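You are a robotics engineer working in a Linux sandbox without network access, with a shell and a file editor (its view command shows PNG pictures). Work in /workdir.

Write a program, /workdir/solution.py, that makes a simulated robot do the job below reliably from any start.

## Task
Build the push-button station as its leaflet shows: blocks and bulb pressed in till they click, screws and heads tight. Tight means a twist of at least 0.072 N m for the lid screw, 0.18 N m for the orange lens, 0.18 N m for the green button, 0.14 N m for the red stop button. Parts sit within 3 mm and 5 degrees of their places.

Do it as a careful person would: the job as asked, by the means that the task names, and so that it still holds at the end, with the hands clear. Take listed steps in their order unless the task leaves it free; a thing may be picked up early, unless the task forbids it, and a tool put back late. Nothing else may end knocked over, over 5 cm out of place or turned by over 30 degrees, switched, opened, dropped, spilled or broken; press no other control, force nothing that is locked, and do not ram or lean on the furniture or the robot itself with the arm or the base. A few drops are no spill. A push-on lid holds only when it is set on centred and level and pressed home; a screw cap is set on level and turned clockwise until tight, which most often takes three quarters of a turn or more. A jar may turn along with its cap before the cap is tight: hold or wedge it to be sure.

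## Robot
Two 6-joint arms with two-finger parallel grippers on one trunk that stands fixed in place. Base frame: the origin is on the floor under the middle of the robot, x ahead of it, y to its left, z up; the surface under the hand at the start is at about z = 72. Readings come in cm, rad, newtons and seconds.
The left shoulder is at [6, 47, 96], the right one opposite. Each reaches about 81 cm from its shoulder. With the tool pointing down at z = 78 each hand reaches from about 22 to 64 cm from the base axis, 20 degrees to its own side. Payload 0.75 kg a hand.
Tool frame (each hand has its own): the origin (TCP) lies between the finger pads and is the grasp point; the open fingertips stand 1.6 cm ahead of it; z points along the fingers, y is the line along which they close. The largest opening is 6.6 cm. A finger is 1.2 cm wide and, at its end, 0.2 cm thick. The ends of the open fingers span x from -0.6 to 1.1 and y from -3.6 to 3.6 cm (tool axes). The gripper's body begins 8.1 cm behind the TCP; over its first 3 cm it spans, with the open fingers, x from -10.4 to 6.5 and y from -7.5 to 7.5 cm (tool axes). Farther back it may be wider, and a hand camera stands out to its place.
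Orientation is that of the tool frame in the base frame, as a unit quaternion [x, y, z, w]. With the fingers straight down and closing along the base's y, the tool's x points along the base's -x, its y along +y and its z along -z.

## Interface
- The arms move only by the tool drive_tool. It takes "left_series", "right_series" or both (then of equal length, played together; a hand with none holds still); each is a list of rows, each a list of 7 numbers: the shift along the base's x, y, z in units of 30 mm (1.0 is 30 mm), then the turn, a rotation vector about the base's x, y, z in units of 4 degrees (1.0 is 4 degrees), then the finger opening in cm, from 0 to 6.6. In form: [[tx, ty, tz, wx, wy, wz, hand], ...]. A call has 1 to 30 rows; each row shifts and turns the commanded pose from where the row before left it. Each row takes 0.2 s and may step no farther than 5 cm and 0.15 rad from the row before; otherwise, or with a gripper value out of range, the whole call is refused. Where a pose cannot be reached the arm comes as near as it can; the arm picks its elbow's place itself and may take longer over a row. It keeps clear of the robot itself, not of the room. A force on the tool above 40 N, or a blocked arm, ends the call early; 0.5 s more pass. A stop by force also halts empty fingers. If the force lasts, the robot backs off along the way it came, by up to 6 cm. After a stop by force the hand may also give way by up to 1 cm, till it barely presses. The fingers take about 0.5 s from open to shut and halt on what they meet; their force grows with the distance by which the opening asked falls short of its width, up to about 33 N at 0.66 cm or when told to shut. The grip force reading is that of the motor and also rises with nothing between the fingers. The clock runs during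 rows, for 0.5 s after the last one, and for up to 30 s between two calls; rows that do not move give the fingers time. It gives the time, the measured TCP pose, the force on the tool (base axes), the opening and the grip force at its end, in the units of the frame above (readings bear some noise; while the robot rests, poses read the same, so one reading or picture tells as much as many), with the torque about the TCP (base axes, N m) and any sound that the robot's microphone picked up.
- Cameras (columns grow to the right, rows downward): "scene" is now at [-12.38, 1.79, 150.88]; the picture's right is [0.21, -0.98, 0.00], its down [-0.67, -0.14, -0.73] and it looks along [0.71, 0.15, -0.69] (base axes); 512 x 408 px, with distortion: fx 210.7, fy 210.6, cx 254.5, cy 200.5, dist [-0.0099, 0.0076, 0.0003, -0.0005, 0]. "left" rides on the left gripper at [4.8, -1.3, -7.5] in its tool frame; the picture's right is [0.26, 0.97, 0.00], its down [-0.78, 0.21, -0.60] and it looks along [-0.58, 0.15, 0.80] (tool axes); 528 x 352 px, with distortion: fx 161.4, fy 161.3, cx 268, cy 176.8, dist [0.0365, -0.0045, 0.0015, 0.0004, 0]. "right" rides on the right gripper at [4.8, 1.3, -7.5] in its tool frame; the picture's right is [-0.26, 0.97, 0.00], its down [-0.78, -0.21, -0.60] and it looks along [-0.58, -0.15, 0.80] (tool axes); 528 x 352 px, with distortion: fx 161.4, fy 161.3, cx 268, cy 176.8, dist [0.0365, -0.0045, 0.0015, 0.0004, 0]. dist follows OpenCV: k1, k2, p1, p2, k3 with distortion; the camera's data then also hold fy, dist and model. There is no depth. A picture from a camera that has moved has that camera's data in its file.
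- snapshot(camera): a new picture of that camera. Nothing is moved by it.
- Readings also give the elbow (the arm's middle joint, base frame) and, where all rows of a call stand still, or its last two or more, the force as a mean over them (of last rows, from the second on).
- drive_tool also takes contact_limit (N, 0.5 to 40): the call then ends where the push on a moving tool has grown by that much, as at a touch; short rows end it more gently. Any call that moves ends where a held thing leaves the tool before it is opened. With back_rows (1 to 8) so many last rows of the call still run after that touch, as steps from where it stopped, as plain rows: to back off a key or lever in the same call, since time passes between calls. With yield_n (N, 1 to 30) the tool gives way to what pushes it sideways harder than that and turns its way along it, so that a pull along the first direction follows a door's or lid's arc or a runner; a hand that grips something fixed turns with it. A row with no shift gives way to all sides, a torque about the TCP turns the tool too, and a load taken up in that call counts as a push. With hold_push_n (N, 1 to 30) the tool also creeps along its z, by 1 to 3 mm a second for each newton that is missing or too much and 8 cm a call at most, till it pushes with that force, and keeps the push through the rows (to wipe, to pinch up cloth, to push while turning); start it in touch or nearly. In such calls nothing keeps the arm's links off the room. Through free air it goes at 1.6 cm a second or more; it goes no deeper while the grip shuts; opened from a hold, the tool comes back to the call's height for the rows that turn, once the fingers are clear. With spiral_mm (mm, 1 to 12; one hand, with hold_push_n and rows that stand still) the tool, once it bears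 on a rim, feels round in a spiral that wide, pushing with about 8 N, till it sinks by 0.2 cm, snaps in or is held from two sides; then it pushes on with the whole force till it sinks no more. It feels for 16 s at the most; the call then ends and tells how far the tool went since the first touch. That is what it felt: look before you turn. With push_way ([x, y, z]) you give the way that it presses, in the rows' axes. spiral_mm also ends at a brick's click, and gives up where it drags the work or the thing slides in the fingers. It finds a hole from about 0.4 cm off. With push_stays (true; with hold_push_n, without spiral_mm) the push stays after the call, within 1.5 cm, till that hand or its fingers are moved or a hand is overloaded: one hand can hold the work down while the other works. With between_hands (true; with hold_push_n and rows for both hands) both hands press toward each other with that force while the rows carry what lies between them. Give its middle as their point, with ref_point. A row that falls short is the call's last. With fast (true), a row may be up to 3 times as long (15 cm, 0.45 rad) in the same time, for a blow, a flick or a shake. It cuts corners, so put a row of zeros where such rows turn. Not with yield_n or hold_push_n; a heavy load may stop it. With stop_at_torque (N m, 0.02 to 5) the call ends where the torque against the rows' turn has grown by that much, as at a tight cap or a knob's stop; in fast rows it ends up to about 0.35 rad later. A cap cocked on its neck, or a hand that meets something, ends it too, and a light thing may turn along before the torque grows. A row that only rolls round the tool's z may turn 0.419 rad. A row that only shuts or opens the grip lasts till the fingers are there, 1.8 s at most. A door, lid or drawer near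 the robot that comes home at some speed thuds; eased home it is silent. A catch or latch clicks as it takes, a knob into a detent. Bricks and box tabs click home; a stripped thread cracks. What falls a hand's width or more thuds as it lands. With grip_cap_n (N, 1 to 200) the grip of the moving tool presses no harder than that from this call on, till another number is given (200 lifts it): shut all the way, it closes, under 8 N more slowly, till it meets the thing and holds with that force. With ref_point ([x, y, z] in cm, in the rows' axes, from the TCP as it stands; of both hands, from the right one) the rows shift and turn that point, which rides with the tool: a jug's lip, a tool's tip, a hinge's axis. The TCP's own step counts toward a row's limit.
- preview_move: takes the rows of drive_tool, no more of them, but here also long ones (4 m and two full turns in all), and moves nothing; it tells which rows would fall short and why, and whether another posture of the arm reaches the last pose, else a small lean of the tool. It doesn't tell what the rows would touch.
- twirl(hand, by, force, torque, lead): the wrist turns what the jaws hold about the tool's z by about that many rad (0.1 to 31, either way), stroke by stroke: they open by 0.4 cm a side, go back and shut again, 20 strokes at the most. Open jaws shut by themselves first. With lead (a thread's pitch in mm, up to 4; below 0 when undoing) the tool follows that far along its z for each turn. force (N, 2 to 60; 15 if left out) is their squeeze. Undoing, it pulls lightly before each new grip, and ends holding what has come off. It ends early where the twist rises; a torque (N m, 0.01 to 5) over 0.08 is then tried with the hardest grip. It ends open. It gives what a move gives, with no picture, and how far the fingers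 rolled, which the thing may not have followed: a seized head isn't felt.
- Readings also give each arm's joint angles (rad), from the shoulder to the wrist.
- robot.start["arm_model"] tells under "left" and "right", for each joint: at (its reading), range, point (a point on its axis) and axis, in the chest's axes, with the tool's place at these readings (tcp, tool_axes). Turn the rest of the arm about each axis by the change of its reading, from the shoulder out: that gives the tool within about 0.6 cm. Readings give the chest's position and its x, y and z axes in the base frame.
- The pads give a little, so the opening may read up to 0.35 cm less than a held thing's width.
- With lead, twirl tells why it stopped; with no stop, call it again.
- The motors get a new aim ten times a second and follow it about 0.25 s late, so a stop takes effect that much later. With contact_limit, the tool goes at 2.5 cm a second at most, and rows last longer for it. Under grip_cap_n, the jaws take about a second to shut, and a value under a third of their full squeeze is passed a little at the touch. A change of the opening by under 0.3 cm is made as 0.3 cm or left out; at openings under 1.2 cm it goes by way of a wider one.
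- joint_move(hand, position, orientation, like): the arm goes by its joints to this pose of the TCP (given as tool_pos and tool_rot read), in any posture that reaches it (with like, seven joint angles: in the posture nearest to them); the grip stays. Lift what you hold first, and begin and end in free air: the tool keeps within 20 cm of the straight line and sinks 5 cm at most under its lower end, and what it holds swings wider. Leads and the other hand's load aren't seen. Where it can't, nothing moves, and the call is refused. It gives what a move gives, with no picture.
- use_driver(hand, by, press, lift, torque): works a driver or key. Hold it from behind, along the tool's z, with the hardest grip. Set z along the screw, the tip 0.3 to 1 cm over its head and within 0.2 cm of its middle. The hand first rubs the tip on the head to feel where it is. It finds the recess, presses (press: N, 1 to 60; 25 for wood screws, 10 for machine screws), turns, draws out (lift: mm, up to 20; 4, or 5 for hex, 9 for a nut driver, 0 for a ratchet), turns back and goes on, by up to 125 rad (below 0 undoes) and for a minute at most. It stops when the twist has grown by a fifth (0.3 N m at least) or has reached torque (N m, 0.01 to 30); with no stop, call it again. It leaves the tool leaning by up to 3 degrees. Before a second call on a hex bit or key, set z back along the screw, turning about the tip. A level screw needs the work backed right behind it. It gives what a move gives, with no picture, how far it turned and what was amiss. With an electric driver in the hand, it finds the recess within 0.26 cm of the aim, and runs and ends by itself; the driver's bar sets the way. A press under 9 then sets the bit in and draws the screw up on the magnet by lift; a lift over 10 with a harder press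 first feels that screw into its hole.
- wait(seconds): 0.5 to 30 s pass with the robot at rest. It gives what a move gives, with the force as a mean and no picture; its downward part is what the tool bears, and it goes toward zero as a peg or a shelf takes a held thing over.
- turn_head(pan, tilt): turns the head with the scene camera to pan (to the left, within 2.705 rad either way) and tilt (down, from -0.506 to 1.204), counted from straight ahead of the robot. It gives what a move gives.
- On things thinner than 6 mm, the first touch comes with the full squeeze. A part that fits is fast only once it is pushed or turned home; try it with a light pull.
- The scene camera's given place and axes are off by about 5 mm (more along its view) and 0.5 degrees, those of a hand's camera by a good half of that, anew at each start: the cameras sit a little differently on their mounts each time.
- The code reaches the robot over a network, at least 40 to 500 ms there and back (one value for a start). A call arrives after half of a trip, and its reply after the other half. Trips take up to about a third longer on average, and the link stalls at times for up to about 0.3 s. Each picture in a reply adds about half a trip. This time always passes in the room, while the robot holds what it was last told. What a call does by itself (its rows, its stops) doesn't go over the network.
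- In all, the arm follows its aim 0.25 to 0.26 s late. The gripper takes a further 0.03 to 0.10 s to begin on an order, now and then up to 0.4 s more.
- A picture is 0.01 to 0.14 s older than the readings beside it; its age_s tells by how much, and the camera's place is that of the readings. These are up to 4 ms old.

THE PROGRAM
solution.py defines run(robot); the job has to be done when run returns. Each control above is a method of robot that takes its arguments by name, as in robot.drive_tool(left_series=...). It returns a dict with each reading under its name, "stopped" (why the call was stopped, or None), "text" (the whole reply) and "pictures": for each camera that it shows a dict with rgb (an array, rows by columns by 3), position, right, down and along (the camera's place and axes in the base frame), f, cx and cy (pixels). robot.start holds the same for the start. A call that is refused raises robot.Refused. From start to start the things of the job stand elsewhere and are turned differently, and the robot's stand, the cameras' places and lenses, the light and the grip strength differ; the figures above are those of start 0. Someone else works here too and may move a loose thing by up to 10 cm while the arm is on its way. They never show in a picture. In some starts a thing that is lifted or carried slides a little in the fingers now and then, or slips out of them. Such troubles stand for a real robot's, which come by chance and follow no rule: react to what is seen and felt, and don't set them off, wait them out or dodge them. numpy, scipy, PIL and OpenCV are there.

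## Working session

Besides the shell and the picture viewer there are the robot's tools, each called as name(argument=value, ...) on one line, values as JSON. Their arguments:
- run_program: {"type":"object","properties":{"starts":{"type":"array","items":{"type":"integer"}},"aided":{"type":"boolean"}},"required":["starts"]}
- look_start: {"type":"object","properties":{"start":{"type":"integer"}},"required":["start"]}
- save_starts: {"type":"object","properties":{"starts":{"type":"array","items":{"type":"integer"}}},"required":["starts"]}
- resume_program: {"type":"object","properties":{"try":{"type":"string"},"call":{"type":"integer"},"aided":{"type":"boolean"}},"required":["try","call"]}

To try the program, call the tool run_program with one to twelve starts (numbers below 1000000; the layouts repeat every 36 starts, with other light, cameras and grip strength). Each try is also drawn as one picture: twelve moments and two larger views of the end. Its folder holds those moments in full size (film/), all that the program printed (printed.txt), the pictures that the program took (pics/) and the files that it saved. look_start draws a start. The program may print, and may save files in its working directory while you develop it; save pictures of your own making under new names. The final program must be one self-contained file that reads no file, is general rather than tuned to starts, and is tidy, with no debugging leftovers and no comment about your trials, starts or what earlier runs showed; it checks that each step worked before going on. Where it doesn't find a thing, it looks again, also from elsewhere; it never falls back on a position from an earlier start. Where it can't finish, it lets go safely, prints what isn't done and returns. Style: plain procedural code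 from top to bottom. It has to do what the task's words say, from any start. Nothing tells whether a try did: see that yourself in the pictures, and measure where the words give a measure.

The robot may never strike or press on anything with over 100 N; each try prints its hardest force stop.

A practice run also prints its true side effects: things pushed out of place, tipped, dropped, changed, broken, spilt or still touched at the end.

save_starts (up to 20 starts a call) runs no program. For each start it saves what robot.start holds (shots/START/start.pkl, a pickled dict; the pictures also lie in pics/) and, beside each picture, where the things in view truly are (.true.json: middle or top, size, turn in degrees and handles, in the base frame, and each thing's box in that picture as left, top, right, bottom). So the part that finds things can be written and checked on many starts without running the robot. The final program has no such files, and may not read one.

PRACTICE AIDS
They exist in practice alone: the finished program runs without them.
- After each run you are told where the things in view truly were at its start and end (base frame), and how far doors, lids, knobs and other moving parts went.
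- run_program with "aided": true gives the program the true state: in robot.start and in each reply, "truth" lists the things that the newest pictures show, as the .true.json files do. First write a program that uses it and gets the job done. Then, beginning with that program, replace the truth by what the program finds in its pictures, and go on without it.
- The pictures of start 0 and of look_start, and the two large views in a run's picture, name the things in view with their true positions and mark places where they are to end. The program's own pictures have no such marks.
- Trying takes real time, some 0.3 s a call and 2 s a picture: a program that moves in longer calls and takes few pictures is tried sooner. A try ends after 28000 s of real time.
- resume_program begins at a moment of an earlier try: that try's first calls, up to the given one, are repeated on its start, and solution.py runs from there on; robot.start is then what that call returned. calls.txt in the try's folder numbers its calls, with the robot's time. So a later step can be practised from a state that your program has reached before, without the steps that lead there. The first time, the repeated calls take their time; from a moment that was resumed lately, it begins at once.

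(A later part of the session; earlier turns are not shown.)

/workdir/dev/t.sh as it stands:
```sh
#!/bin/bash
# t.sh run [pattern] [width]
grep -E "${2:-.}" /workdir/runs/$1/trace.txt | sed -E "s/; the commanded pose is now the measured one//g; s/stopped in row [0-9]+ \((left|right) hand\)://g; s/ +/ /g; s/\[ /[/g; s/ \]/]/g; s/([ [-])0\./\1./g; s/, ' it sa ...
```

run_program(starts=[0,4,6,9,12,34], aided=true)

```text
start 0: the program ran to its end; ended at 2001 s after 1061 calls; force stops 0; side effects: none; picture: runs/026_start0/film.png
truly, at the start (base frame, cm): station lid middle [38.8, 0.0, 74.8], turned -90.0 degrees; white legend plate middle [56.5, 42.4, 72.4], turned -24.0 degrees; black legend plate middle [36.6, 15.8, 73.3], turned 177.0 degrees; red legend plate middle [47.6, 30.5, 73.3], turned -90.0 degrees; white lamp block middle [35.3, 26.2, 73.8], turned 158.0 degrees; green switch block middle [61.7, 2.7, 73.8], turned -10.0 degrees; red switch block middle [65.0, 23.9, 72.9], turned 177.0 degrees; pilot bulb middle [39.7, 10.9, 73.5], turned -71.0 degrees; lid screw middle [47.3, -16.8, 74.9], turned -90.0 degrees; lid screw middle [47.3, -21.2, 74.9], turned -90.0 degrees; orange lens middle [32.5, -30.6, 74.2], turned 160.0 degrees; green button middle [30.2, -12.9, 73.8], turned -150.0 degrees; red stop button middle [32.1, -21.5, 74.3], turned -164.0 degrees; button kit board middle [46.3, 0.0, 73.6], turned -90.0 degrees; station case middle [50.3, 0.0, 74.8], turned -90.0 degrees
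truly, at the end (base frame, cm): station lid middle [38.2, -2.5, 78.3], turned -92.0 degrees; white legend plate middle [56.5, 42.4, 72.4], turned -24.0 degrees; black legend plate middle [36.6, 15.8, 73.3], turned 177.0 degrees; red legend plate middle [47.6, 30.5, 73.3], turned -90.0 degrees; white lamp block middle [35.2, 26.2, 73.8], turned 163.0 degrees; green switch block middle [61.7, 2.7, 73.8], turned -13.0 degrees; red switch block middle [65.0, 23.9, 72.9], turned 177.0 degrees; pilot bulb middle [32.2, 9.0, 73.5], turned 0.0 degrees; lid screw middle [45.5, -31.6, 73.2], turned 124.0 degrees; orange lens middle [32.5, -30.6, 74.2], turned 159.0 degrees; green button middle [30.2, -12.9, 73.8], turned -150.0 degrees; red stop button middle [32.1, -21.5, 74.3], turned -164.0 degrees; red screwdriver middle [55.3, -24.5, 74.4], turned 90.0 degrees
FAILED install left screw

start 4: the program ran to its end; ended at 1410 s after 714 calls; force stops 0; side effects: none; picture: runs/026_start4/film.png
truly, at the start (base frame, cm): station lid middle [38.8, 0.0, 74.8], turned -90.0 degrees; white legend plate middle [58.9, 41.5, 72.4], turned -17.0 degrees; black legend plate middle [30.4, 15.1, 73.3], turned -167.0 degrees; red legend plate middle [47.6, 30.5, 73.3], turned -90.0 degrees; white lamp block middle [33.3, 21.2, 73.8], turned -55.0 degrees; green switch block middle [61.3, 5.3, 73.8], turned -166.0 degrees; red switch block middle [63.6, 27.1, 73.6], turned 0.0 degrees; pilot bulb middle [44.1, 38.9, 72.6], turned 124.0 degrees; lid screw middle [47.3, -16.8, 74.9], turned -90.0 degrees; orange lens middle [31.7, -8.4, 74.2], turned -127.0 degrees; green button middle [30.3, -30.7, 73.8], turned -122.0 degrees; red stop button middle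 [30.4, -14.3, 74.3], turned -73.0 degrees; button kit board middle [46.3, 0.0, 73.6], turned -90.0 degrees; station case middle [50.3, 0.0, 74.8], turned -90.0 degrees; red screwdriver middle [55.3, -24.5, 74.4], turned 90.0 degrees
truly, at the end (base frame, cm): station lid middle [41.5, 1.9, 78.3], turned -93.0 degrees; white legend plate middle [58.9, 41.5, 72.4], turned -17.0 degrees; black legend plate middle [30.4, 15.1, 73.3], turned -167.0 degrees; red legend plate middle [47.6, 30.5, 73.3], turned -90.0 degrees; white lamp block middle [33.3, 21.3, 73.8], turned -63.0 degrees; green switch block middle [61.3, 5.3, 73.8], turned -173.0 degrees; red switch block middle [63.6, 27.1, 73.6], turned 0.0 degrees; lid screw middle [39.2, -14.4, 73.2], turned 152.0 degrees; orange lens middle [31.7, -8.4, 74.2], turned -127.0 degrees; green button middle [30.3, -30.7, 73.8], turned -122.0 degrees; red stop button middle [30.4, -14.3, 74.3], turned -73.0 degrees; red screwdriver middle [55.3, -24.5, 74.4], turned 90.0 degrees
FAILED install left screw

start 6: the program ran to its end; ended at 1540 s after 843 calls; force stops 0; side effects: none; picture: runs/026_start6/film.png
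truly, at the start (base frame, cm): station lid middle [34.2, 8.2, 74.8], turned 104.0 degrees; white legend plate middle [58.2, 35.7, 73.4], turned -179.0 degrees; black legend plate middle [33.6, 21.9, 73.3], turned 130.0 degrees; red legend plate middle [46.3, 38.3, 72.9], turned 88.0 degrees; white lamp block middle [30.0, -11.0, 73.8], turned 126.0 degrees; green switch block middle [58.6, 14.0, 73.8], turned 77.0 degrees; red switch block middle [61.2, 9.6, 73.8], turned -8.0 degrees; pilot bulb middle [31.0, -5.6, 73.5], turned -25.0 degrees; lid screw middle [47.3, -16.8, 74.9], turned -90.0 degrees; lid screw middle [47.3, -21.2, 74.9], turned -90.0 degrees; orange lens middle [40.4, -15.4, 74.2], turned -74.0 degrees; green button middle [30.9, -26.9, 73.8], turned 63.0 degrees; red stop button middle [31.9, -18.2, 74.3], turned -168.0 degrees; button kit board middle [46.3, 0.0, 73.6], turned -90.0 degrees; station case middle [50.3, 0.0, 74.8], turned -90.0 degrees; red screwdriver middle [55.3, -24.5, 74.4], turned 90.0 degrees
truly, at the end (base frame, cm): station lid middle [38.1, 2.8, 78.3], turned -96.0 degrees; white legend plate middle [57.9, 35.7, 73.4], turned -179.0 degrees; black legend plate middle [33.4, 22.0, 73.3], turned 130.0 degrees; red legend plate middle [46.2, 38.4, 72.9], turned 88.0 degrees; white lamp block middle [29.7, -10.9, 73.8], turned 131.0 degrees; green switch block middle [58.3, 14.0, 73.8], turned 120.0 degrees; red switch block middle [60.9, 9.7, 73.8], turned -13.0 degrees; lid screw middle [49.1, -29.6, 73.2], turned -59.0 degrees; orange lens middle [40.1, -15.3, 74.2], turned -74.0 degrees; green button middle [30.6, -26.8, 73.8], turned 63.0 degrees; red stop button middle [31.6, -18.1, 74.3], turned -168.0 degrees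; red screwdriver middle [55.0, -24.4, 74.4], turned 90.0 degrees
FAILED install left screw

start 9: the program ran to its end; ended at 2544 s after 1306 calls; force stops 0; side effects: none; picture: runs/026_start9/film.png
truly, at the start (base frame, cm): station lid middle [33.4, 1.3, 74.8], turned -85.0 degrees; white legend plate middle [45.5, 43.1, 73.1], turned -166.0 degrees; black legend plate middle [27.8, 28.2, 73.3], turned -12.0 degrees; red legend plate middle [42.6, 35.5, 73.3], turned -90.0 degrees; white lamp block middle [34.1, 15.8, 73.8], turned -73.0 degrees; green switch block middle [59.8, 34.4, 73.3], turned 0.0 degrees; red switch block middle [56.5, 14.6, 73.8], turned 4.0 degrees; pilot bulb middle [26.5, 1.7, 73.5], turned 20.0 degrees; lid screw middle [42.3, -11.8, 74.9], turned -90.0 degrees; lid screw middle [42.3, -16.2, 74.9], turned -90.0 degrees; orange lens middle [25.9, -9.7, 74.2], turned 83.0 degrees; green button middle [26.4, -19.1, 73.8], turned -26.0 degrees; red stop button middle [33.8, -12.0, 74.3], turned -90.0 degrees; station case middle [45.3, 5.0, 74.8], turned -90.0 degrees; button kit board middle [41.3, 5.0, 73.6], turned -90.0 degrees; red screwdriver middle [50.3, -19.5, 74.4], turned 90.0 degrees
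truly, at the end (base frame, cm): station lid middle [36.2, 5.6, 78.3], turned -90.0 degrees; white legend plate middle [45.4, 43.1, 73.1], turned -167.0 degrees; black legend plate middle [27.7, 28.2, 73.3], turned -12.0 degrees; red legend plate middle [42.6, 35.5, 73.3], turned -90.0 degrees; white lamp block middle [28.8, 15.9, 73.8], turned -94.0 degrees; green switch block middle [59.8, 34.4, 73.3], turned 0.0 degrees; red switch block middle [56.5, 14.6, 73.8], turned 6.0 degrees; pilot bulb middle [26.5, 1.7, 73.5], turned 20.0 degrees; lid screw middle [43.8, -24.0, 73.2], turned 150.0 degrees; orange lens middle [25.9, -9.7, 74.2], turned 83.0 degrees; green button middle [26.4, -19.1, 73.8], turned -26.0 degrees; red stop button middle [33.8, -12.0, 74.3], turned -90.0 degrees; red screwdriver middle [50.3, -19.5, 74.4], turned 90.0 degrees
FAILED install left screw

start 12: the program ran to its end; ended at 2213 s after 1058 calls; force stops 0; side effects: none; picture: runs/026_start12/film.png
truly, at the start (base frame, cm): station lid middle [43.8, -5.0, 74.8], turned -90.0 degrees; white legend plate middle [60.6, 25.0, 73.3], turned -90.0 degrees; black legend plate middle [39.8, 21.6, 73.3], turned -86.0 degrees; red legend plate middle [60.6, 36.4, 72.4], turned -11.0 degrees; white lamp block middle [44.5, 8.2, 73.8], turned 46.0 degrees; green switch block middle [70.2, 22.1, 73.3], turned 20.0 degrees; red switch block middle [67.0, 26.2, 73.8], turned -6.0 degrees; pilot bulb middle [38.2, 12.9, 73.5], turned -26.0 degrees; lid screw middle [52.3, -21.8, 74.9], turned -90.0 degrees; orange lens middle [37.6, -36.1, 74.2], turned 63.0 degrees; green button middle [36.4, -23.6, 73.8], turned -60.0 degrees; red stop button middle [35.0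, -15.8, 74.3], turned -27.0 degrees; button kit board middle [51.3, -5.0, 73.6], turned -90.0 degrees; station case middle [55.3, -5.0, 74.8], turned -90.0 degrees; red screwdriver middle [60.3, -29.5, 74.4], turned 90.0 degrees
truly, at the end (base frame, cm): station lid middle [43.5, -2.5, 78.3], turned -95.0 degrees; white legend plate middle [60.5, 25.1, 73.3], turned -90.0 degrees; black legend plate middle [39.7, 21.6, 73.3], turned -86.0 degrees; red legend plate middle [60.6, 36.4, 72.4], turned -11.0 degrees; white lamp block middle [41.6, 11.5, 73.8], turned 32.0 degrees; green switch block middle [70.2, 22.1, 73.2], turned 19.0 degrees; red switch block middle [66.8, 26.2, 73.8], turned -7.0 degrees; pilot bulb middle [38.1, 12.8, 73.5], turned -66.0 degrees; lid screw middle [46.8, -34.1, 73.2], turned -76.0 degrees; lid screw middle [46.8, -33.0, 73.2], turned 82.0 degrees; orange lens middle [37.4, -36.0, 74.2], turned 63.0 degrees; green button middle [36.2, -23.5, 73.8], turned -60.0 degrees; red stop button middle [43.8, -24.4, 74.3], turned -41.0 degrees; red screwdriver middle [60.1, -29.4, 74.4], turned 90.0 degrees
FAILED install right screw

start 34: the program ran to its end; ended at 1710 s after 808 calls; force stops 0; side effects: none; picture: runs/026_start34/film.png
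truly, at the start (base frame, cm): station lid middle [34.2, 14.6, 74.8], turned 73.0 degrees; white legend plate middle [55.6, 40.0, 73.3], turned -90.0 degrees; black legend plate middle [33.0, 29.4, 73.3], turned -128.0 degrees; red legend plate middle [58.1, 49.8, 72.4], turned 68.0 degrees; white lamp block middle [48.3, 27.5, 74.5], turned -90.0 degrees; green switch block middle [64.7, 38.0, 73.3], turned 19.0 degrees; red switch block middle [63.7, 13.3, 73.5], turned 0.0 degrees; pilot bulb middle [43.4, 24.4, 73.5], turned -180.0 degrees; lid screw middle [47.3, -6.8, 74.9], turned -90.0 degrees; lid screw middle [47.3, -11.2, 74.9], turned -90.0 degrees; orange lens middle [38.5, -3.8, 74.2], turned -173.0 degrees; green button middle [32.0, -6.9, 73.8], turned -90.0 degrees; red stop button middle [31.0, -23.2, 74.3], turned 154.0 degrees; red screwdriver middle [55.3, -14.5, 74.4], turned 90.0 degrees; station case middle [50.3, 10.0, 74.8], turned -90.0 degrees; button kit board middle [46.3, 10.0, 73.6], turned -90.0 degrees
truly, at the end (base frame, cm): station lid middle [41.7, 13.1, 78.3], turned -88.0 degrees; white legend plate middle [55.6, 40.0, 73.3], turned -90.0 degrees; black legend plate middle [32.9, 29.4, 73.3], turned -128.0 degrees; red legend plate middle [58.1, 49.8, 72.4], turned 68.0 degrees; white lamp block middle [48.3, 27.5, 74.5], turned -90.0 degrees; green switch block middle [64.8, 38.0, 73.3], turned 20.0 degrees; red switch block middle [63.7, 13.3, 73.5], turned 0.0 degrees; orange lens middle [38.5, -3.8, 74.2], turned -173.0 degrees; green button middle [32.0, -6.9, 73.8], turned -90.0 degrees; red stop button middle [31.0, -23.2, 74.3], turned 154.0 degrees; station case middle [41.8, 13.0, 74.8], turned -88.0 degrees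; red screwdriver middle [55.3, -14.5, 74.4], turned 90.0 degrees
FAILED install left screw
```

```bash
cd /workdir && wc -l src/* && cat solution.py && for s in 0 4 6 9 12 34; do echo == $s; dev/t.sh 026_start$s "SETBACK|CHECKPOINT|FAILED" 220; done
```

```text
    9 src/00_head.py
  111 src/10_geometry.py
   81 src/20_shapes.py
   85 src/25_kit.py
   64 src/27_parts.py
  166 src/30_vision.py
  199 src/40_arm.py
   75 src/45_room.py
  215 src/50_survey.py
  292 src/60_finding.py
  104 src/70_planning.py
  124 src/80_handling.py
  142 src/85_fitting.py
   51 src/86_tightening.py
   91 src/87_station.py
   62 src/90_run.py
 1871 total
import sys; sys.path.insert(0,'/workdir/dev')
from devrun import *
def ladder(cell,name):
    needed=THREADS[name][0]
    arm = min(cell["arms"].values(), key=lambda arm: upright_cost(arm, np.r_[cell["poses"][name][:2, 3], BOARD_TOP + 8]))
    make_way(cell, arm)
    for _ in range(8):
        if stroke(cell, arm, name, [0.2] * 28, 0.1, 0.8 * needed) is not None: break
    debug('SNUG',cell)
    for steps,t in (([.1]*16,.07),([.1]*16,.09),([.1]*16,.11),([.3]*10,.11),([.3]*10,.14),([.3]*10,.18),([.1]*16,.09)):
        stroke(cell,arm,name,steps,.25,t)
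    measure_fit(cell,arm,name,cell['fitted'][name])
def run(robot):
    whole(robot,[(install,'lid'),(bring_near,'case'),(install,'right screw'),(ladder,'right screw'),(install,'left screw'),(ladder,'left screw')])
== 0
[0 0s] CHECKPOINT install lid cpu 1 real 0
[108 204s] CHECKPOINT bring_near case cpu 22 real 223
[196 370s] CHECKPOINT install right screw cpu 34 real 402
[304 533s] CHECKPOINT ladder right screw cpu 46 real 620
[439 775s] CHECKPOINT install left screw cpu 48 real 1035
[494 866s] SETBACK the left screw has slid in the fingers
[514 895s] SETBACK there is no way to take the left screw to its place
[650 1167s] SETBACK the left screw was not found
[786 1440s] SETBACK the left screw was not found
[922 1718s] SETBACK the left screw was not found
[1058 1994s] SETBACK the left screw was not found
[1058 1994s] FAILED install left screw
[1061 2001s] CHECKPOINT end cpu 154 real 2103
== 4
[0 0s] CHECKPOINT install lid cpu 1 real 0
[106 210s] CHECKPOINT bring_near case cpu 18 real 213
[193 383s] CHECKPOINT install right screw cpu 32 real 386
[238 453s] CHECKPOINT ladder right screw cpu 35 real 485
[348 651s] CHECKPOINT install left screw cpu 37 real 815
[405 753s] SETBACK the left screw has slid in the fingers
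[423 783s] SETBACK there is no way to take the left screw to its place
[492 929s] SETBACK there is no way to take the left screw to its place
[567 1087s] SETBACK there is no way to take the left screw to its place
[642 1248s] SETBACK there is no way to take the left screw to its place
[711 1399s] SETBACK there is no way to take the left screw to its place
[711 1399s] FAILED install left screw
[714 1410s] CHECKPOINT end cpu 88 real 1483
== 6
[0 0s] CHECKPOINT install lid cpu 1 real 0
[110 206s] CHECKPOINT bring_near case cpu 16 real 216
[196 362s] CHECKPOINT install right screw cpu 23 real 400
[239 425s] CHECKPOINT ladder right screw cpu 27 real 475
[358 634s] CHECKPOINT install left screw cpu 29 real 861
[519 899s] SETBACK the left screw did not go in
[540 931s] SETBACK there is no way to take the left screw to its place
[615 1079s] SETBACK there is no way to take the left screw to its place
[690 1230s] SETBACK there is no way to take the left screw to its place
[765 1380s] SETBACK there is no way to take the left screw to its place
[840 1531s] SETBACK there is no way to take the left screw to its place
[840 1531s] FAILED install left screw
[843 1540s] CHECKPOINT end cpu 83 real 1748
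== 9
[0 0s] CHECKPOINT install lid cpu 1 real 0
[106 199s] CHECKPOINT bring_near case cpu 18 real 199
[194 362s] CHECKPOINT install right screw cpu 27 real 382
[344 601s] CHECKPOINT ladder right screw cpu 41 real 721
[540 994s] CHECKPOINT install left screw cpu 44 real 1418
[739 1355s] SETBACK the left screw did not go in
[759 1386s] SETBACK there is no way to take the left screw to its place
[895 1677s] SETBACK the left screw was not found
[1031 1964s] SETBACK the left screw was not found
[1167 2251s] SETBACK the left screw was not found
[1303 2535s] SETBACK the left screw was not found
[1303 2535s] FAILED install left screw
[1306 2544s] CHECKPOINT end cpu 201 real 2849
== 12
[0 0s] CHECKPOINT install lid cpu 1 real 0
[119 257s] CHECKPOINT bring_near case cpu 17 real 306
[232 481s] CHECKPOINT install right screw cpu 31 real 555
[267 538s] SETBACK the right screw has slid in the fingers
[517 984s] SETBACK the right screw did not go in
[604 1170s] SETBACK there is no way to take the right screw to its place
[752 1505s] SETBACK there is no way to take the right screw to its place
[901 1850s] SETBACK there is no way to take the right screw to its place
[1055 2204s] SETBACK there is no way to take the right screw to its place
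[1055 2204s] FAILED install right screw
[1058 2213s] CHECKPOINT end cpu 140 real 2130
== 34
[0 0s] CHECKPOINT install lid cpu 0 real 0
[103 221s] CHECKPOINT bring_near case cpu 21 real 215
[188 394s] CHECKPOINT install right screw cpu 29 real 387
[233 484s] SETBACK the right screw has slid in the fingers
[253 517s] SETBACK there is no way to take the right screw to its place
[378 768s] CHECKPOINT ladder right screw cpu 46 real 804
[484 974s] CHECKPOINT install left screw cpu 48 real 1182
[497 1007s] SETBACK there is no way to take the left screw to its place
[505 1026s] SETBACK there is no way to take the left screw to its place
[580 1195s] SETBACK there is no way to take the left screw to its place
[655 1363s] SETBACK there is no way to take the left screw to its place
[730 1531s] SETBACK there is no way to take the left screw to its place
[805 1701s] SETBACK there is no way to take the left screw to its place
[805 1701s] FAILED install left screw
[808 1710s] CHECKPOINT end cpu 89 real 1731
```

```bash
cd /workdir && cat src/80_handling* src/85_fitting* src/86_tightening*
```

```text
# ---------------------------------------------------------------- picking up and putting down

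TIPS = np.array([PAD_X, 0, FINGER_TIP])


def opening_for(cell, name, T, width):
    """The widest useful opening at which the fingers have room at T."""
    room = relief(cell, [name])["fine"]
    roomy = [extra for extra in (2.0, 1.5, 1.0) if clearance(room, T, finger_points(width + extra + 0.3)) > 0]
    return width + max(roomy, default=0.6)


def grip(cell, arm):
    set_fingers(cell, arm, 0, 1)
    set_fingers(cell, arm, 0, 2)


def lift(cell, arm, height):
    shift_command(cell, arm, [k * Z for k in (0.5, *np.linspace(1.2, height, round(height)))])


def fit_in_hand(view, shape, in_hand, others):
    """Fits a part that is pinched between the fingers: it can slide along the pads and pivot between them."""
    tool, pads = view["tool"], shift(TIPS - 0.3 * Z)
    spread = np.r_[0.11, 0.07, 0.11, np.radians([2, 6, 2])]

    def prior(T):
        return difference(inverse(tool) @ T @ inverse(in_hand) @ pads, pads) / spread

    T, found, length = fit([view], shape, tool @ in_hand, prior, (8, 4, 2, 2), others)
    return inverse(tool) @ T, found * length / (length + 20)


def look_at_hand(cell, arm):
    """Measures how the held part sits between the fingers.

    Returns the picture, with the part as a solid in it, and whether the part was made out.
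    """
    view, shape, others = photograph(cell, arm), PARTS[arm["holds"]]["shape"], solids_about(cell)
    in_hand, found = first = fit_in_hand(view, shape, arm["as gripped"], others)
    if found < 0.7:
        slides = [pose(rot_y(angle), TIPS + (x, 0, z)) @ shift(-TIPS) @ arm["as gripped"]
                  for x, z, angle in product((-0.4, 0, 0.4), (-0.3, 0.15, 0.6), (-0.5, 0, 0.5))]
        slid = best_fit([fit_in_hand(view, shape, T, others) for T in slides])
        if slid[1] > found + 0.1:
            in_hand, found = slid
            arm["as gripped"] = in_hand
    debug("hand", cell, view, shape, view["tool"] @ in_hand, first[1], found, difference(in_hand @ inverse(arm["in hand"]) @ shift(TIPS), shift(TIPS)), arm["gap"])
    arm["in hand"] = in_hand
    view["solids"] = view["solids"] + moved(shape, view["tool"] @ in_hand)["solids"]
    return view, found > 0.22 and arm["gap"] > 0.2


def pick(cell, name, move):
    """Takes a loose part from where it is seen at the last moment."""
    arm, part, width = move["arm"], PARTS[name], move["width"]
    T = move["from"] @ move["grip"]
    make_way(cell, arm)
    travel(cell, arm, shift(4.5 * unit(Z - T[:3, 2])) @ T, 6.6)
    view, prior = photograph(cell, arm), near_pose(move["from"], (0.3, 0.3, 0.05), (0.7, 0.7, 4))
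    seen, found, _ = fit([view], part["shape"], move["from"], prior, (6, 3, 2), solids_about(cell, [name]))
    debug("hover", cell, view, part["shape"], seen, found, difference(seen, move["from"]))
    if found < 0.22:
        raise Setback(f"the {name} is not where it was")
    if part["turns"] == ROUND:
        seen = seen @ pose(rot_z(-yaw_of(inverse(move["from"]) @ seen)))
    T = seen @ move["grip"]
    arm["opening"] = opening_for(cell, name, T, width)
    align(cell, arm, shift(0.6 * Z) @ T, TIPS, 0.1)
    lower(cell, arm, TIPS, apply(T, TIPS))
    grip(cell, arm)
    debug("grip", cell, arm["gap"], width, difference(tool_pose(arm), T))
    off = difference(inverse(T) @ tool_pose(arm), pose())
    arm["in hand"] = arm["as gripped"] = inverse(move["grip"] @ pose(rot_y(off[4]), off[:3] * (1, 0, 1)))
    arm["holds"] = name
    cell["poses"].pop(name)
    glide(cell, arm, shift(4 * Z) @ tool_pose(arm))
    if not (-0.45 < arm["gap"] - width < 0.3 and look_at_hand(cell, arm)[1]):
        raise Setback(f"the {name} was not gripped")


def let_go(cell, arm):
    name, T = arm["holds"], tool_pose(arm)
    cell["poses"][name], arm["holds"] = T @ arm["in hand"], None
    set_fingers(cell, arm, opening_for(cell, name, T, arm["gap"] + 0.1), 3)
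    lift(cell, arm, 4)


def carry(cell, arm, goal, height):
    """Brings the held part to a height above a goal, also if it slides on the way. Returns the picture from there."""
    for _ in range(4):
        before = arm["in hand"]
        if not np.isfinite(costs_as_held(cell, arm, [shift(Z) @ goal])[0]):
            break
        travel(cell, arm, shift(height * Z) @ goal @ inverse(before))
        view, held = look_at_hand(cell, arm)
        if held and np.linalg.norm(difference(arm["in hand"], before) * (1, 1, 1, 3, 3, 3)) < 0.5:
            return view
    raise Setback(f"the {arm['holds']} has slid in the fingers")


def put_down(cell, arm, goal):
    carry(cell, arm, goal, 3)
    middle, T = apply(arm["in hand"], PARTS[arm["holds"]]["middle"]), goal @ inverse(arm["in hand"])
    align(cell, arm, shift(0.5 * Z) @ T, middle, 0.5)
    lower(cell, arm, middle, apply(T, middle) - 0.1 * Z)
    let_go(cell, arm)


def lay_aside(cell, arm):
    """Puts the held part on a free spot in whatever way the grip allows, feeling for the board."""
    room, part = relief(cell), PARTS[arm["holds"]]
    places, tolls = zip(*resting_places(cell, room, part))
    costs = costs_as_held(cell, arm, [shift(0.3 * Z) @ T for T in places]) + tolls
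    if np.isfinite(costs.min()):
        T = places[costs.argmin()] @ inverse(arm["in hand"])
    else:
        spot = min(free_spots(cell, room, part["radius"]), key=lambda spot: np.linalg.norm(spot - shoulder(arm["hand"])))
        T = pointing(arm["hand"], spot, 10)
        T[2, 3] -= clearance(room["fine"], T, np.vstack([TIPS, apply(arm["in hand"], part["corners"])]))
    travel(cell, arm, shift(4 * Z) @ T)
    align(cell, arm, shift(2 * Z) @ T, TIPS, 0.5)
    lower(cell, arm, TIPS, apply(T, TIPS) - Z)
    let_go(cell, arm)
# ---------------------------------------------------------------- fitting parts
# A "place" is a part's pose in the frame of the case.

FEELING = [0.04 * k ** 0.5 * np.array([cos(2.4 * k), sin(2.4 * k)]) for k in (0, *range(9))]


def station_in(cell, view):
    """Where the case, with all that is fitted to it, appears in a view, and the share of its edges found."""
    T, others = cell["poses"]["case"], solids_about(cell, ["case", *cell["fitted"]])
    result = fit([view], station_shape(cell), T, near_pose(T, (0.4, 0.4, 0.1), (0.5, 0.5, 2)), (8, 4, 2, 2), others)
    if result[1] < 0.6:
        starts = [T @ standing(x, y, 0, yaw) for x, y, yaw in product((-0.6, 0.6), (-0.6, 0.6), (-0.1, 0, 0.1))]
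        result = best_fit([result] + [fit([view], station_shape(cell), start, near_pose(start, (0.5, 0.5, 0.1), (0.5, 0.5, 3)),
                                          (10, 5, 3, 2), others) for start in starts])
    debug("station", cell, view, station_shape(cell), result[0], result[1], difference(result[0], T))
    return result[:2]


def sight_station(cell, view):
    seen, found = station_in(cell, view)
    if found < 0.35:
        cell["lost"] = True
        raise Setback("the case is not where it was")
    move_station(cell, seen)
    return seen


def held_pose(arm):
    return tool_pose(arm) @ arm["in hand"]


def feel_round(cell, arm):
    """Lets the held part seek its hole under a light push."""
    rows = {arm["hand"] + "_series": [[0] * 6 + [arm["opening"]]] * 3}
    take_readings(cell, cell["robot"].drive_tool(**rows, hold_push_n=3, spiral_mm=3, push_way=[0, 0, -1]))
    arm["aim"], arm["synced"] = arm["q"].copy(), False


def correct_depth(arm, excess):
    """A part that touches too high up is farther from the camera than it looked."""
    eye = inverse(tool_pose(arm)) @ camera_at(arm["hand"], arm["errors"], arm["q"])
    along = unit(arm["in hand"][:3, 3] - eye[:3, 3])
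    arm["as gripped"] = shift(0.8 * np.clip(excess, -0.15, 0.3) * along) @ arm["in hand"]


def set_in(cell, arm, place):
    """Brings the held part over its place and feels its way past the rim."""
    name, clicks = arm["holds"], cell["clicks"]
    entry, proud = PARTS[name]["entry"], PARTS[name]["proud"]
    pivots = name.endswith(("screw", "plate"))
    for attempt, offset in enumerate(FEELING if pivots else FEELING[:5]):
        goal = sight_station(cell, carry(cell, arm, cell["poses"]["case"] @ place, entry + 3)) @ place
        align(cell, arm, shift((entry + 0.5) * Z) @ goal @ inverse(arm["in hand"]), arm["in hand"][:3, 3], 0.3)
        goal = sight_station(cell, look_at_hand(cell, arm)[0]) @ place
        foot = arm["in hand"][:3, 3]
        align(cell, arm, shift((*offset, entry + 0.2)) @ goal @ inverse(arm["in hand"]), foot, 0.05)
        debug("aligned", cell, attempt, difference(held_pose(arm), goal))
        height = lower(cell, arm, foot, goal[:3, 3] + 0.5 * proud * Z, give=0.35)
        debug("lower", cell, entry - height, difference(held_pose(arm), goal), arm["force"])
        if height > entry - 0.19:
            correct_depth(arm, height - entry)
            if attempt and not pivots:
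                feel_round(cell, arm)
                debug("felt", cell, difference(held_pose(arm), goal), arm["force"])
        if held_pose(arm)[2, 3] - goal[2, 3] <= entry - 0.19 or cell["clicks"] > clicks:
            height = lower(cell, arm, foot, goal[:3, 3] + 0.5 * proud * Z, give=0.4)
            view, seen = look_at_hand(cell, arm)
            off = difference(held_pose(arm), sight_station(cell, view) @ place) if seen else np.r_[height * Z, 0, 0, 0]
            debug("settled", cell, height, off, arm["force"])
            if cell["clicks"] > clicks or (off[2] < proud + 0.25 and hypot(*off[:2]) < 0.5 and hypot(*off[3:5]) < 0.25):
                return
        lift(cell, arm, entry + 2.5)
    raise Setback(f"the {name} did not go in")


def press_home(cell, arm, clicks):
    """Presses harder and harder till more clicks than these have been heard."""
    aim = arm["aim"]
    for force in range(8, 44, 4):
        if cell["clicks"] == clicks and np.linalg.norm(arm["force"]) < 32:
            send(cell, arm, [aim + bearing(arm, -force * Z)] * 2)
            debug("press", cell, force, held_pose(arm)[:3, 3], arm["force"])
    send(cell, arm, [aim])
    if cell["clicks"] == clicks:
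        raise Setback(f"the {arm['holds']} did not click")


def measure_fit(cell, arm, name, place):
    """How far a part sits from its place, as seen from three sides; None if it is not seen there."""
    shape, case = PARTS[name]["shape"], cell["poses"]["case"]
    views = look_from(cell, arm, close_poses(cell, arm, apply(case @ place, PARTS[name]["corners"].max(0) * Z), [name]))
    sightings = [station_in(cell, view) for view in views]
    move_station(cell, best_fit(sightings)[0])
    case = cell["poses"]["case"]
    for view, (seen, _) in zip(views, sightings):
        view["camera"] = case @ inverse(seen) @ view["camera"]
    starts = [case @ place, shift(0.5 * Z) @ case @ place, cell["poses"][name]]
    T, found, _ = best_fit([fit(views, shape, T, near_pose(T, 0.3, 4), (6, 3, 2, 2), solids_about(cell, [name])) for T in starts])
    debug("check", cell, views[0], shape, T, name, found, difference(inverse(case) @ T, place), dump=views)
    cell["poses"][name] = T
    return difference(inverse(case) @ T, place) if found > 0.3 else None


def sits_well(name, off, proud):
    part = PARTS[name]
    if off is None:
        return False
    top = off[:3] + np.cross(off[3:], part["corners"].max(0) * Z)
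    return (hypot(*top[:2]) < 0.3 and off[2] < proud + 0.15 and hypot(*off[3:5]) < 0.02 + 0.2 / part["radius"]
            and (part["turns"] == ROUND or abs(off[5]) < radians(4)))


def fetch(cell, name, goals):
    """Gets a part into a hand in a grip that suits one of the goals. Returns the arm and that goal."""
    for _ in range(6):
        locate(cell, name)
        move = plan(cell, name, goals)
        debug("PLAN", cell, name, move["arm"]["hand"], move["final"], move["cost"], move["width"], (move["from"] @ move["grip"])[:3, 2], (move["to"] @ move["grip"])[:3, 2])
        pick(cell, name, move)
        if move["final"]:
            return move["arm"], move["to"]
        put_down(cell, move["arm"], move["to"])
    raise Setback(f"no good grip on the {name} was found")


def install(cell, name):
    """Brings a part to its place in the station, and checks that it sits there."""
    part, case = PARTS[name], cell["poses"]["case"]
    above = shift(0.5 * part["proud"] * Z)
    arm, goal = fetch(cell, name, [case @ shift(part["place"]) @ above])
    place, clicks = inverse(case) @ goal @ inverse(above), cell["clicks"]
    set_in(cell, arm, place)
    if name in SNAPS:
        press_home(cell, arm, clicks)
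    let_go(cell, arm)
    off = measure_fit(cell, arm, name, place)
    if not sits_well(name, off, part["proud"]):
        raise Setback(f"the {name} does not sit in its place")
    cell["fitted"][name] = place
    for inside in SNAPS if name == "lid" else []:
        cell["fitted"].pop(inside, None), cell["poses"].pop(inside, None)
        cell["done"].append(inside)
# ---------------------------------------------------------------- tightening

def upright_cost(arm, spots):
    """How awkward it is for an arm to stand its hand upright over each of some spots."""
    T = np.tile(pose(DOWN), (*spots.shape[:-1], 1, 1))
    T[..., :3, 3] = spots
    return posture_cost(readings_for(arm, T) * (1, 1, 1, 1, 1, 0))


def take_upright(cell, arm, name, roll, offset, extra=0):
    """Grips a threaded part from straight above, with its axis offset from the wrist's along the pads."""
    _, height, width = THREADS[name]

    def tool_for(case):
        spot = apply(case, PARTS[name]["place"] + (height + extra + FINGER_TIP) * Z)
        return pointing(arm["hand"], spot, 0) @ pose(rot_z(roll)) @ shift(-offset * X)

    travel(cell, arm, shift(3 * Z) @ tool_for(cell["poses"]["case"]), width + 1.2)
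    T = tool_for(sight_station(cell, photograph(cell, arm)))
    align(cell, arm, shift(0.4 * Z) @ T, TIPS, 0.07)
    lower(cell, arm, TIPS, apply(T, TIPS), give=0.3)
    grip(cell, arm)
    debug("gripped", cell, apply(inverse(T) @ tool_pose(arm), TIPS) - TIPS, arm["force"], arm["gap"])
    return abs(arm["gap"] - width) < 0.3


def stroke(cell, arm, name, steps, offset, torque):
    """Grips a threaded part and turns it clockwise. Returns after how many rad the twist rose to a torque, or None."""
    held = take_upright(cell, arm, name, -sum(steps) / 2, offset)
    start, way = arm["q"][5], -SIDE[arm["hand"]] * np.eye(6)[5]
    stop = held and drive(cell, arm, [arm["aim"] + way * angle for angle in np.cumsum(steps)], stop_at_torque=torque)
    turned = abs(arm["q"][5] - start)
    debug("turned", cell, name, torque, turned, bool(stop), arm["moment"][2], arm["force"], arm["gap"], spy=arm)
    set_fingers(cell, arm, THREADS[name][2] + 1.2, 3)
    lift(cell, arm, 3.2)
    return turned if stop and "torque" in stop else None


def tighten(cell, name):
    """Runs a threaded part down and then twists it well past what is asked, till a new grip meets that twist at once."""
    needed, place = THREADS[name][0], cell["fitted"][name]
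    arm = min(cell["arms"].values(), key=lambda arm: upright_cost(arm, np.r_[cell["poses"][name][:2, 3], BOARD_TOP + 8]))
    make_way(cell, arm)
    for _ in range(12):
        if stroke(cell, arm, name, [0.2] * 28, 0.1, 0.8 * needed) is not None:
            if any((stroke(cell, arm, name, [0.1] * 16, 0.25, 1.25 * needed) or 9) < 0.8 for _ in range(2)):
                break
    else:
        raise Setback(f"the {name} did not get tight")
    if not sits_well(name, measure_fit(cell, arm, name, place), 0.1):
        raise Setback(f"the {name} is not screwed right down")
```

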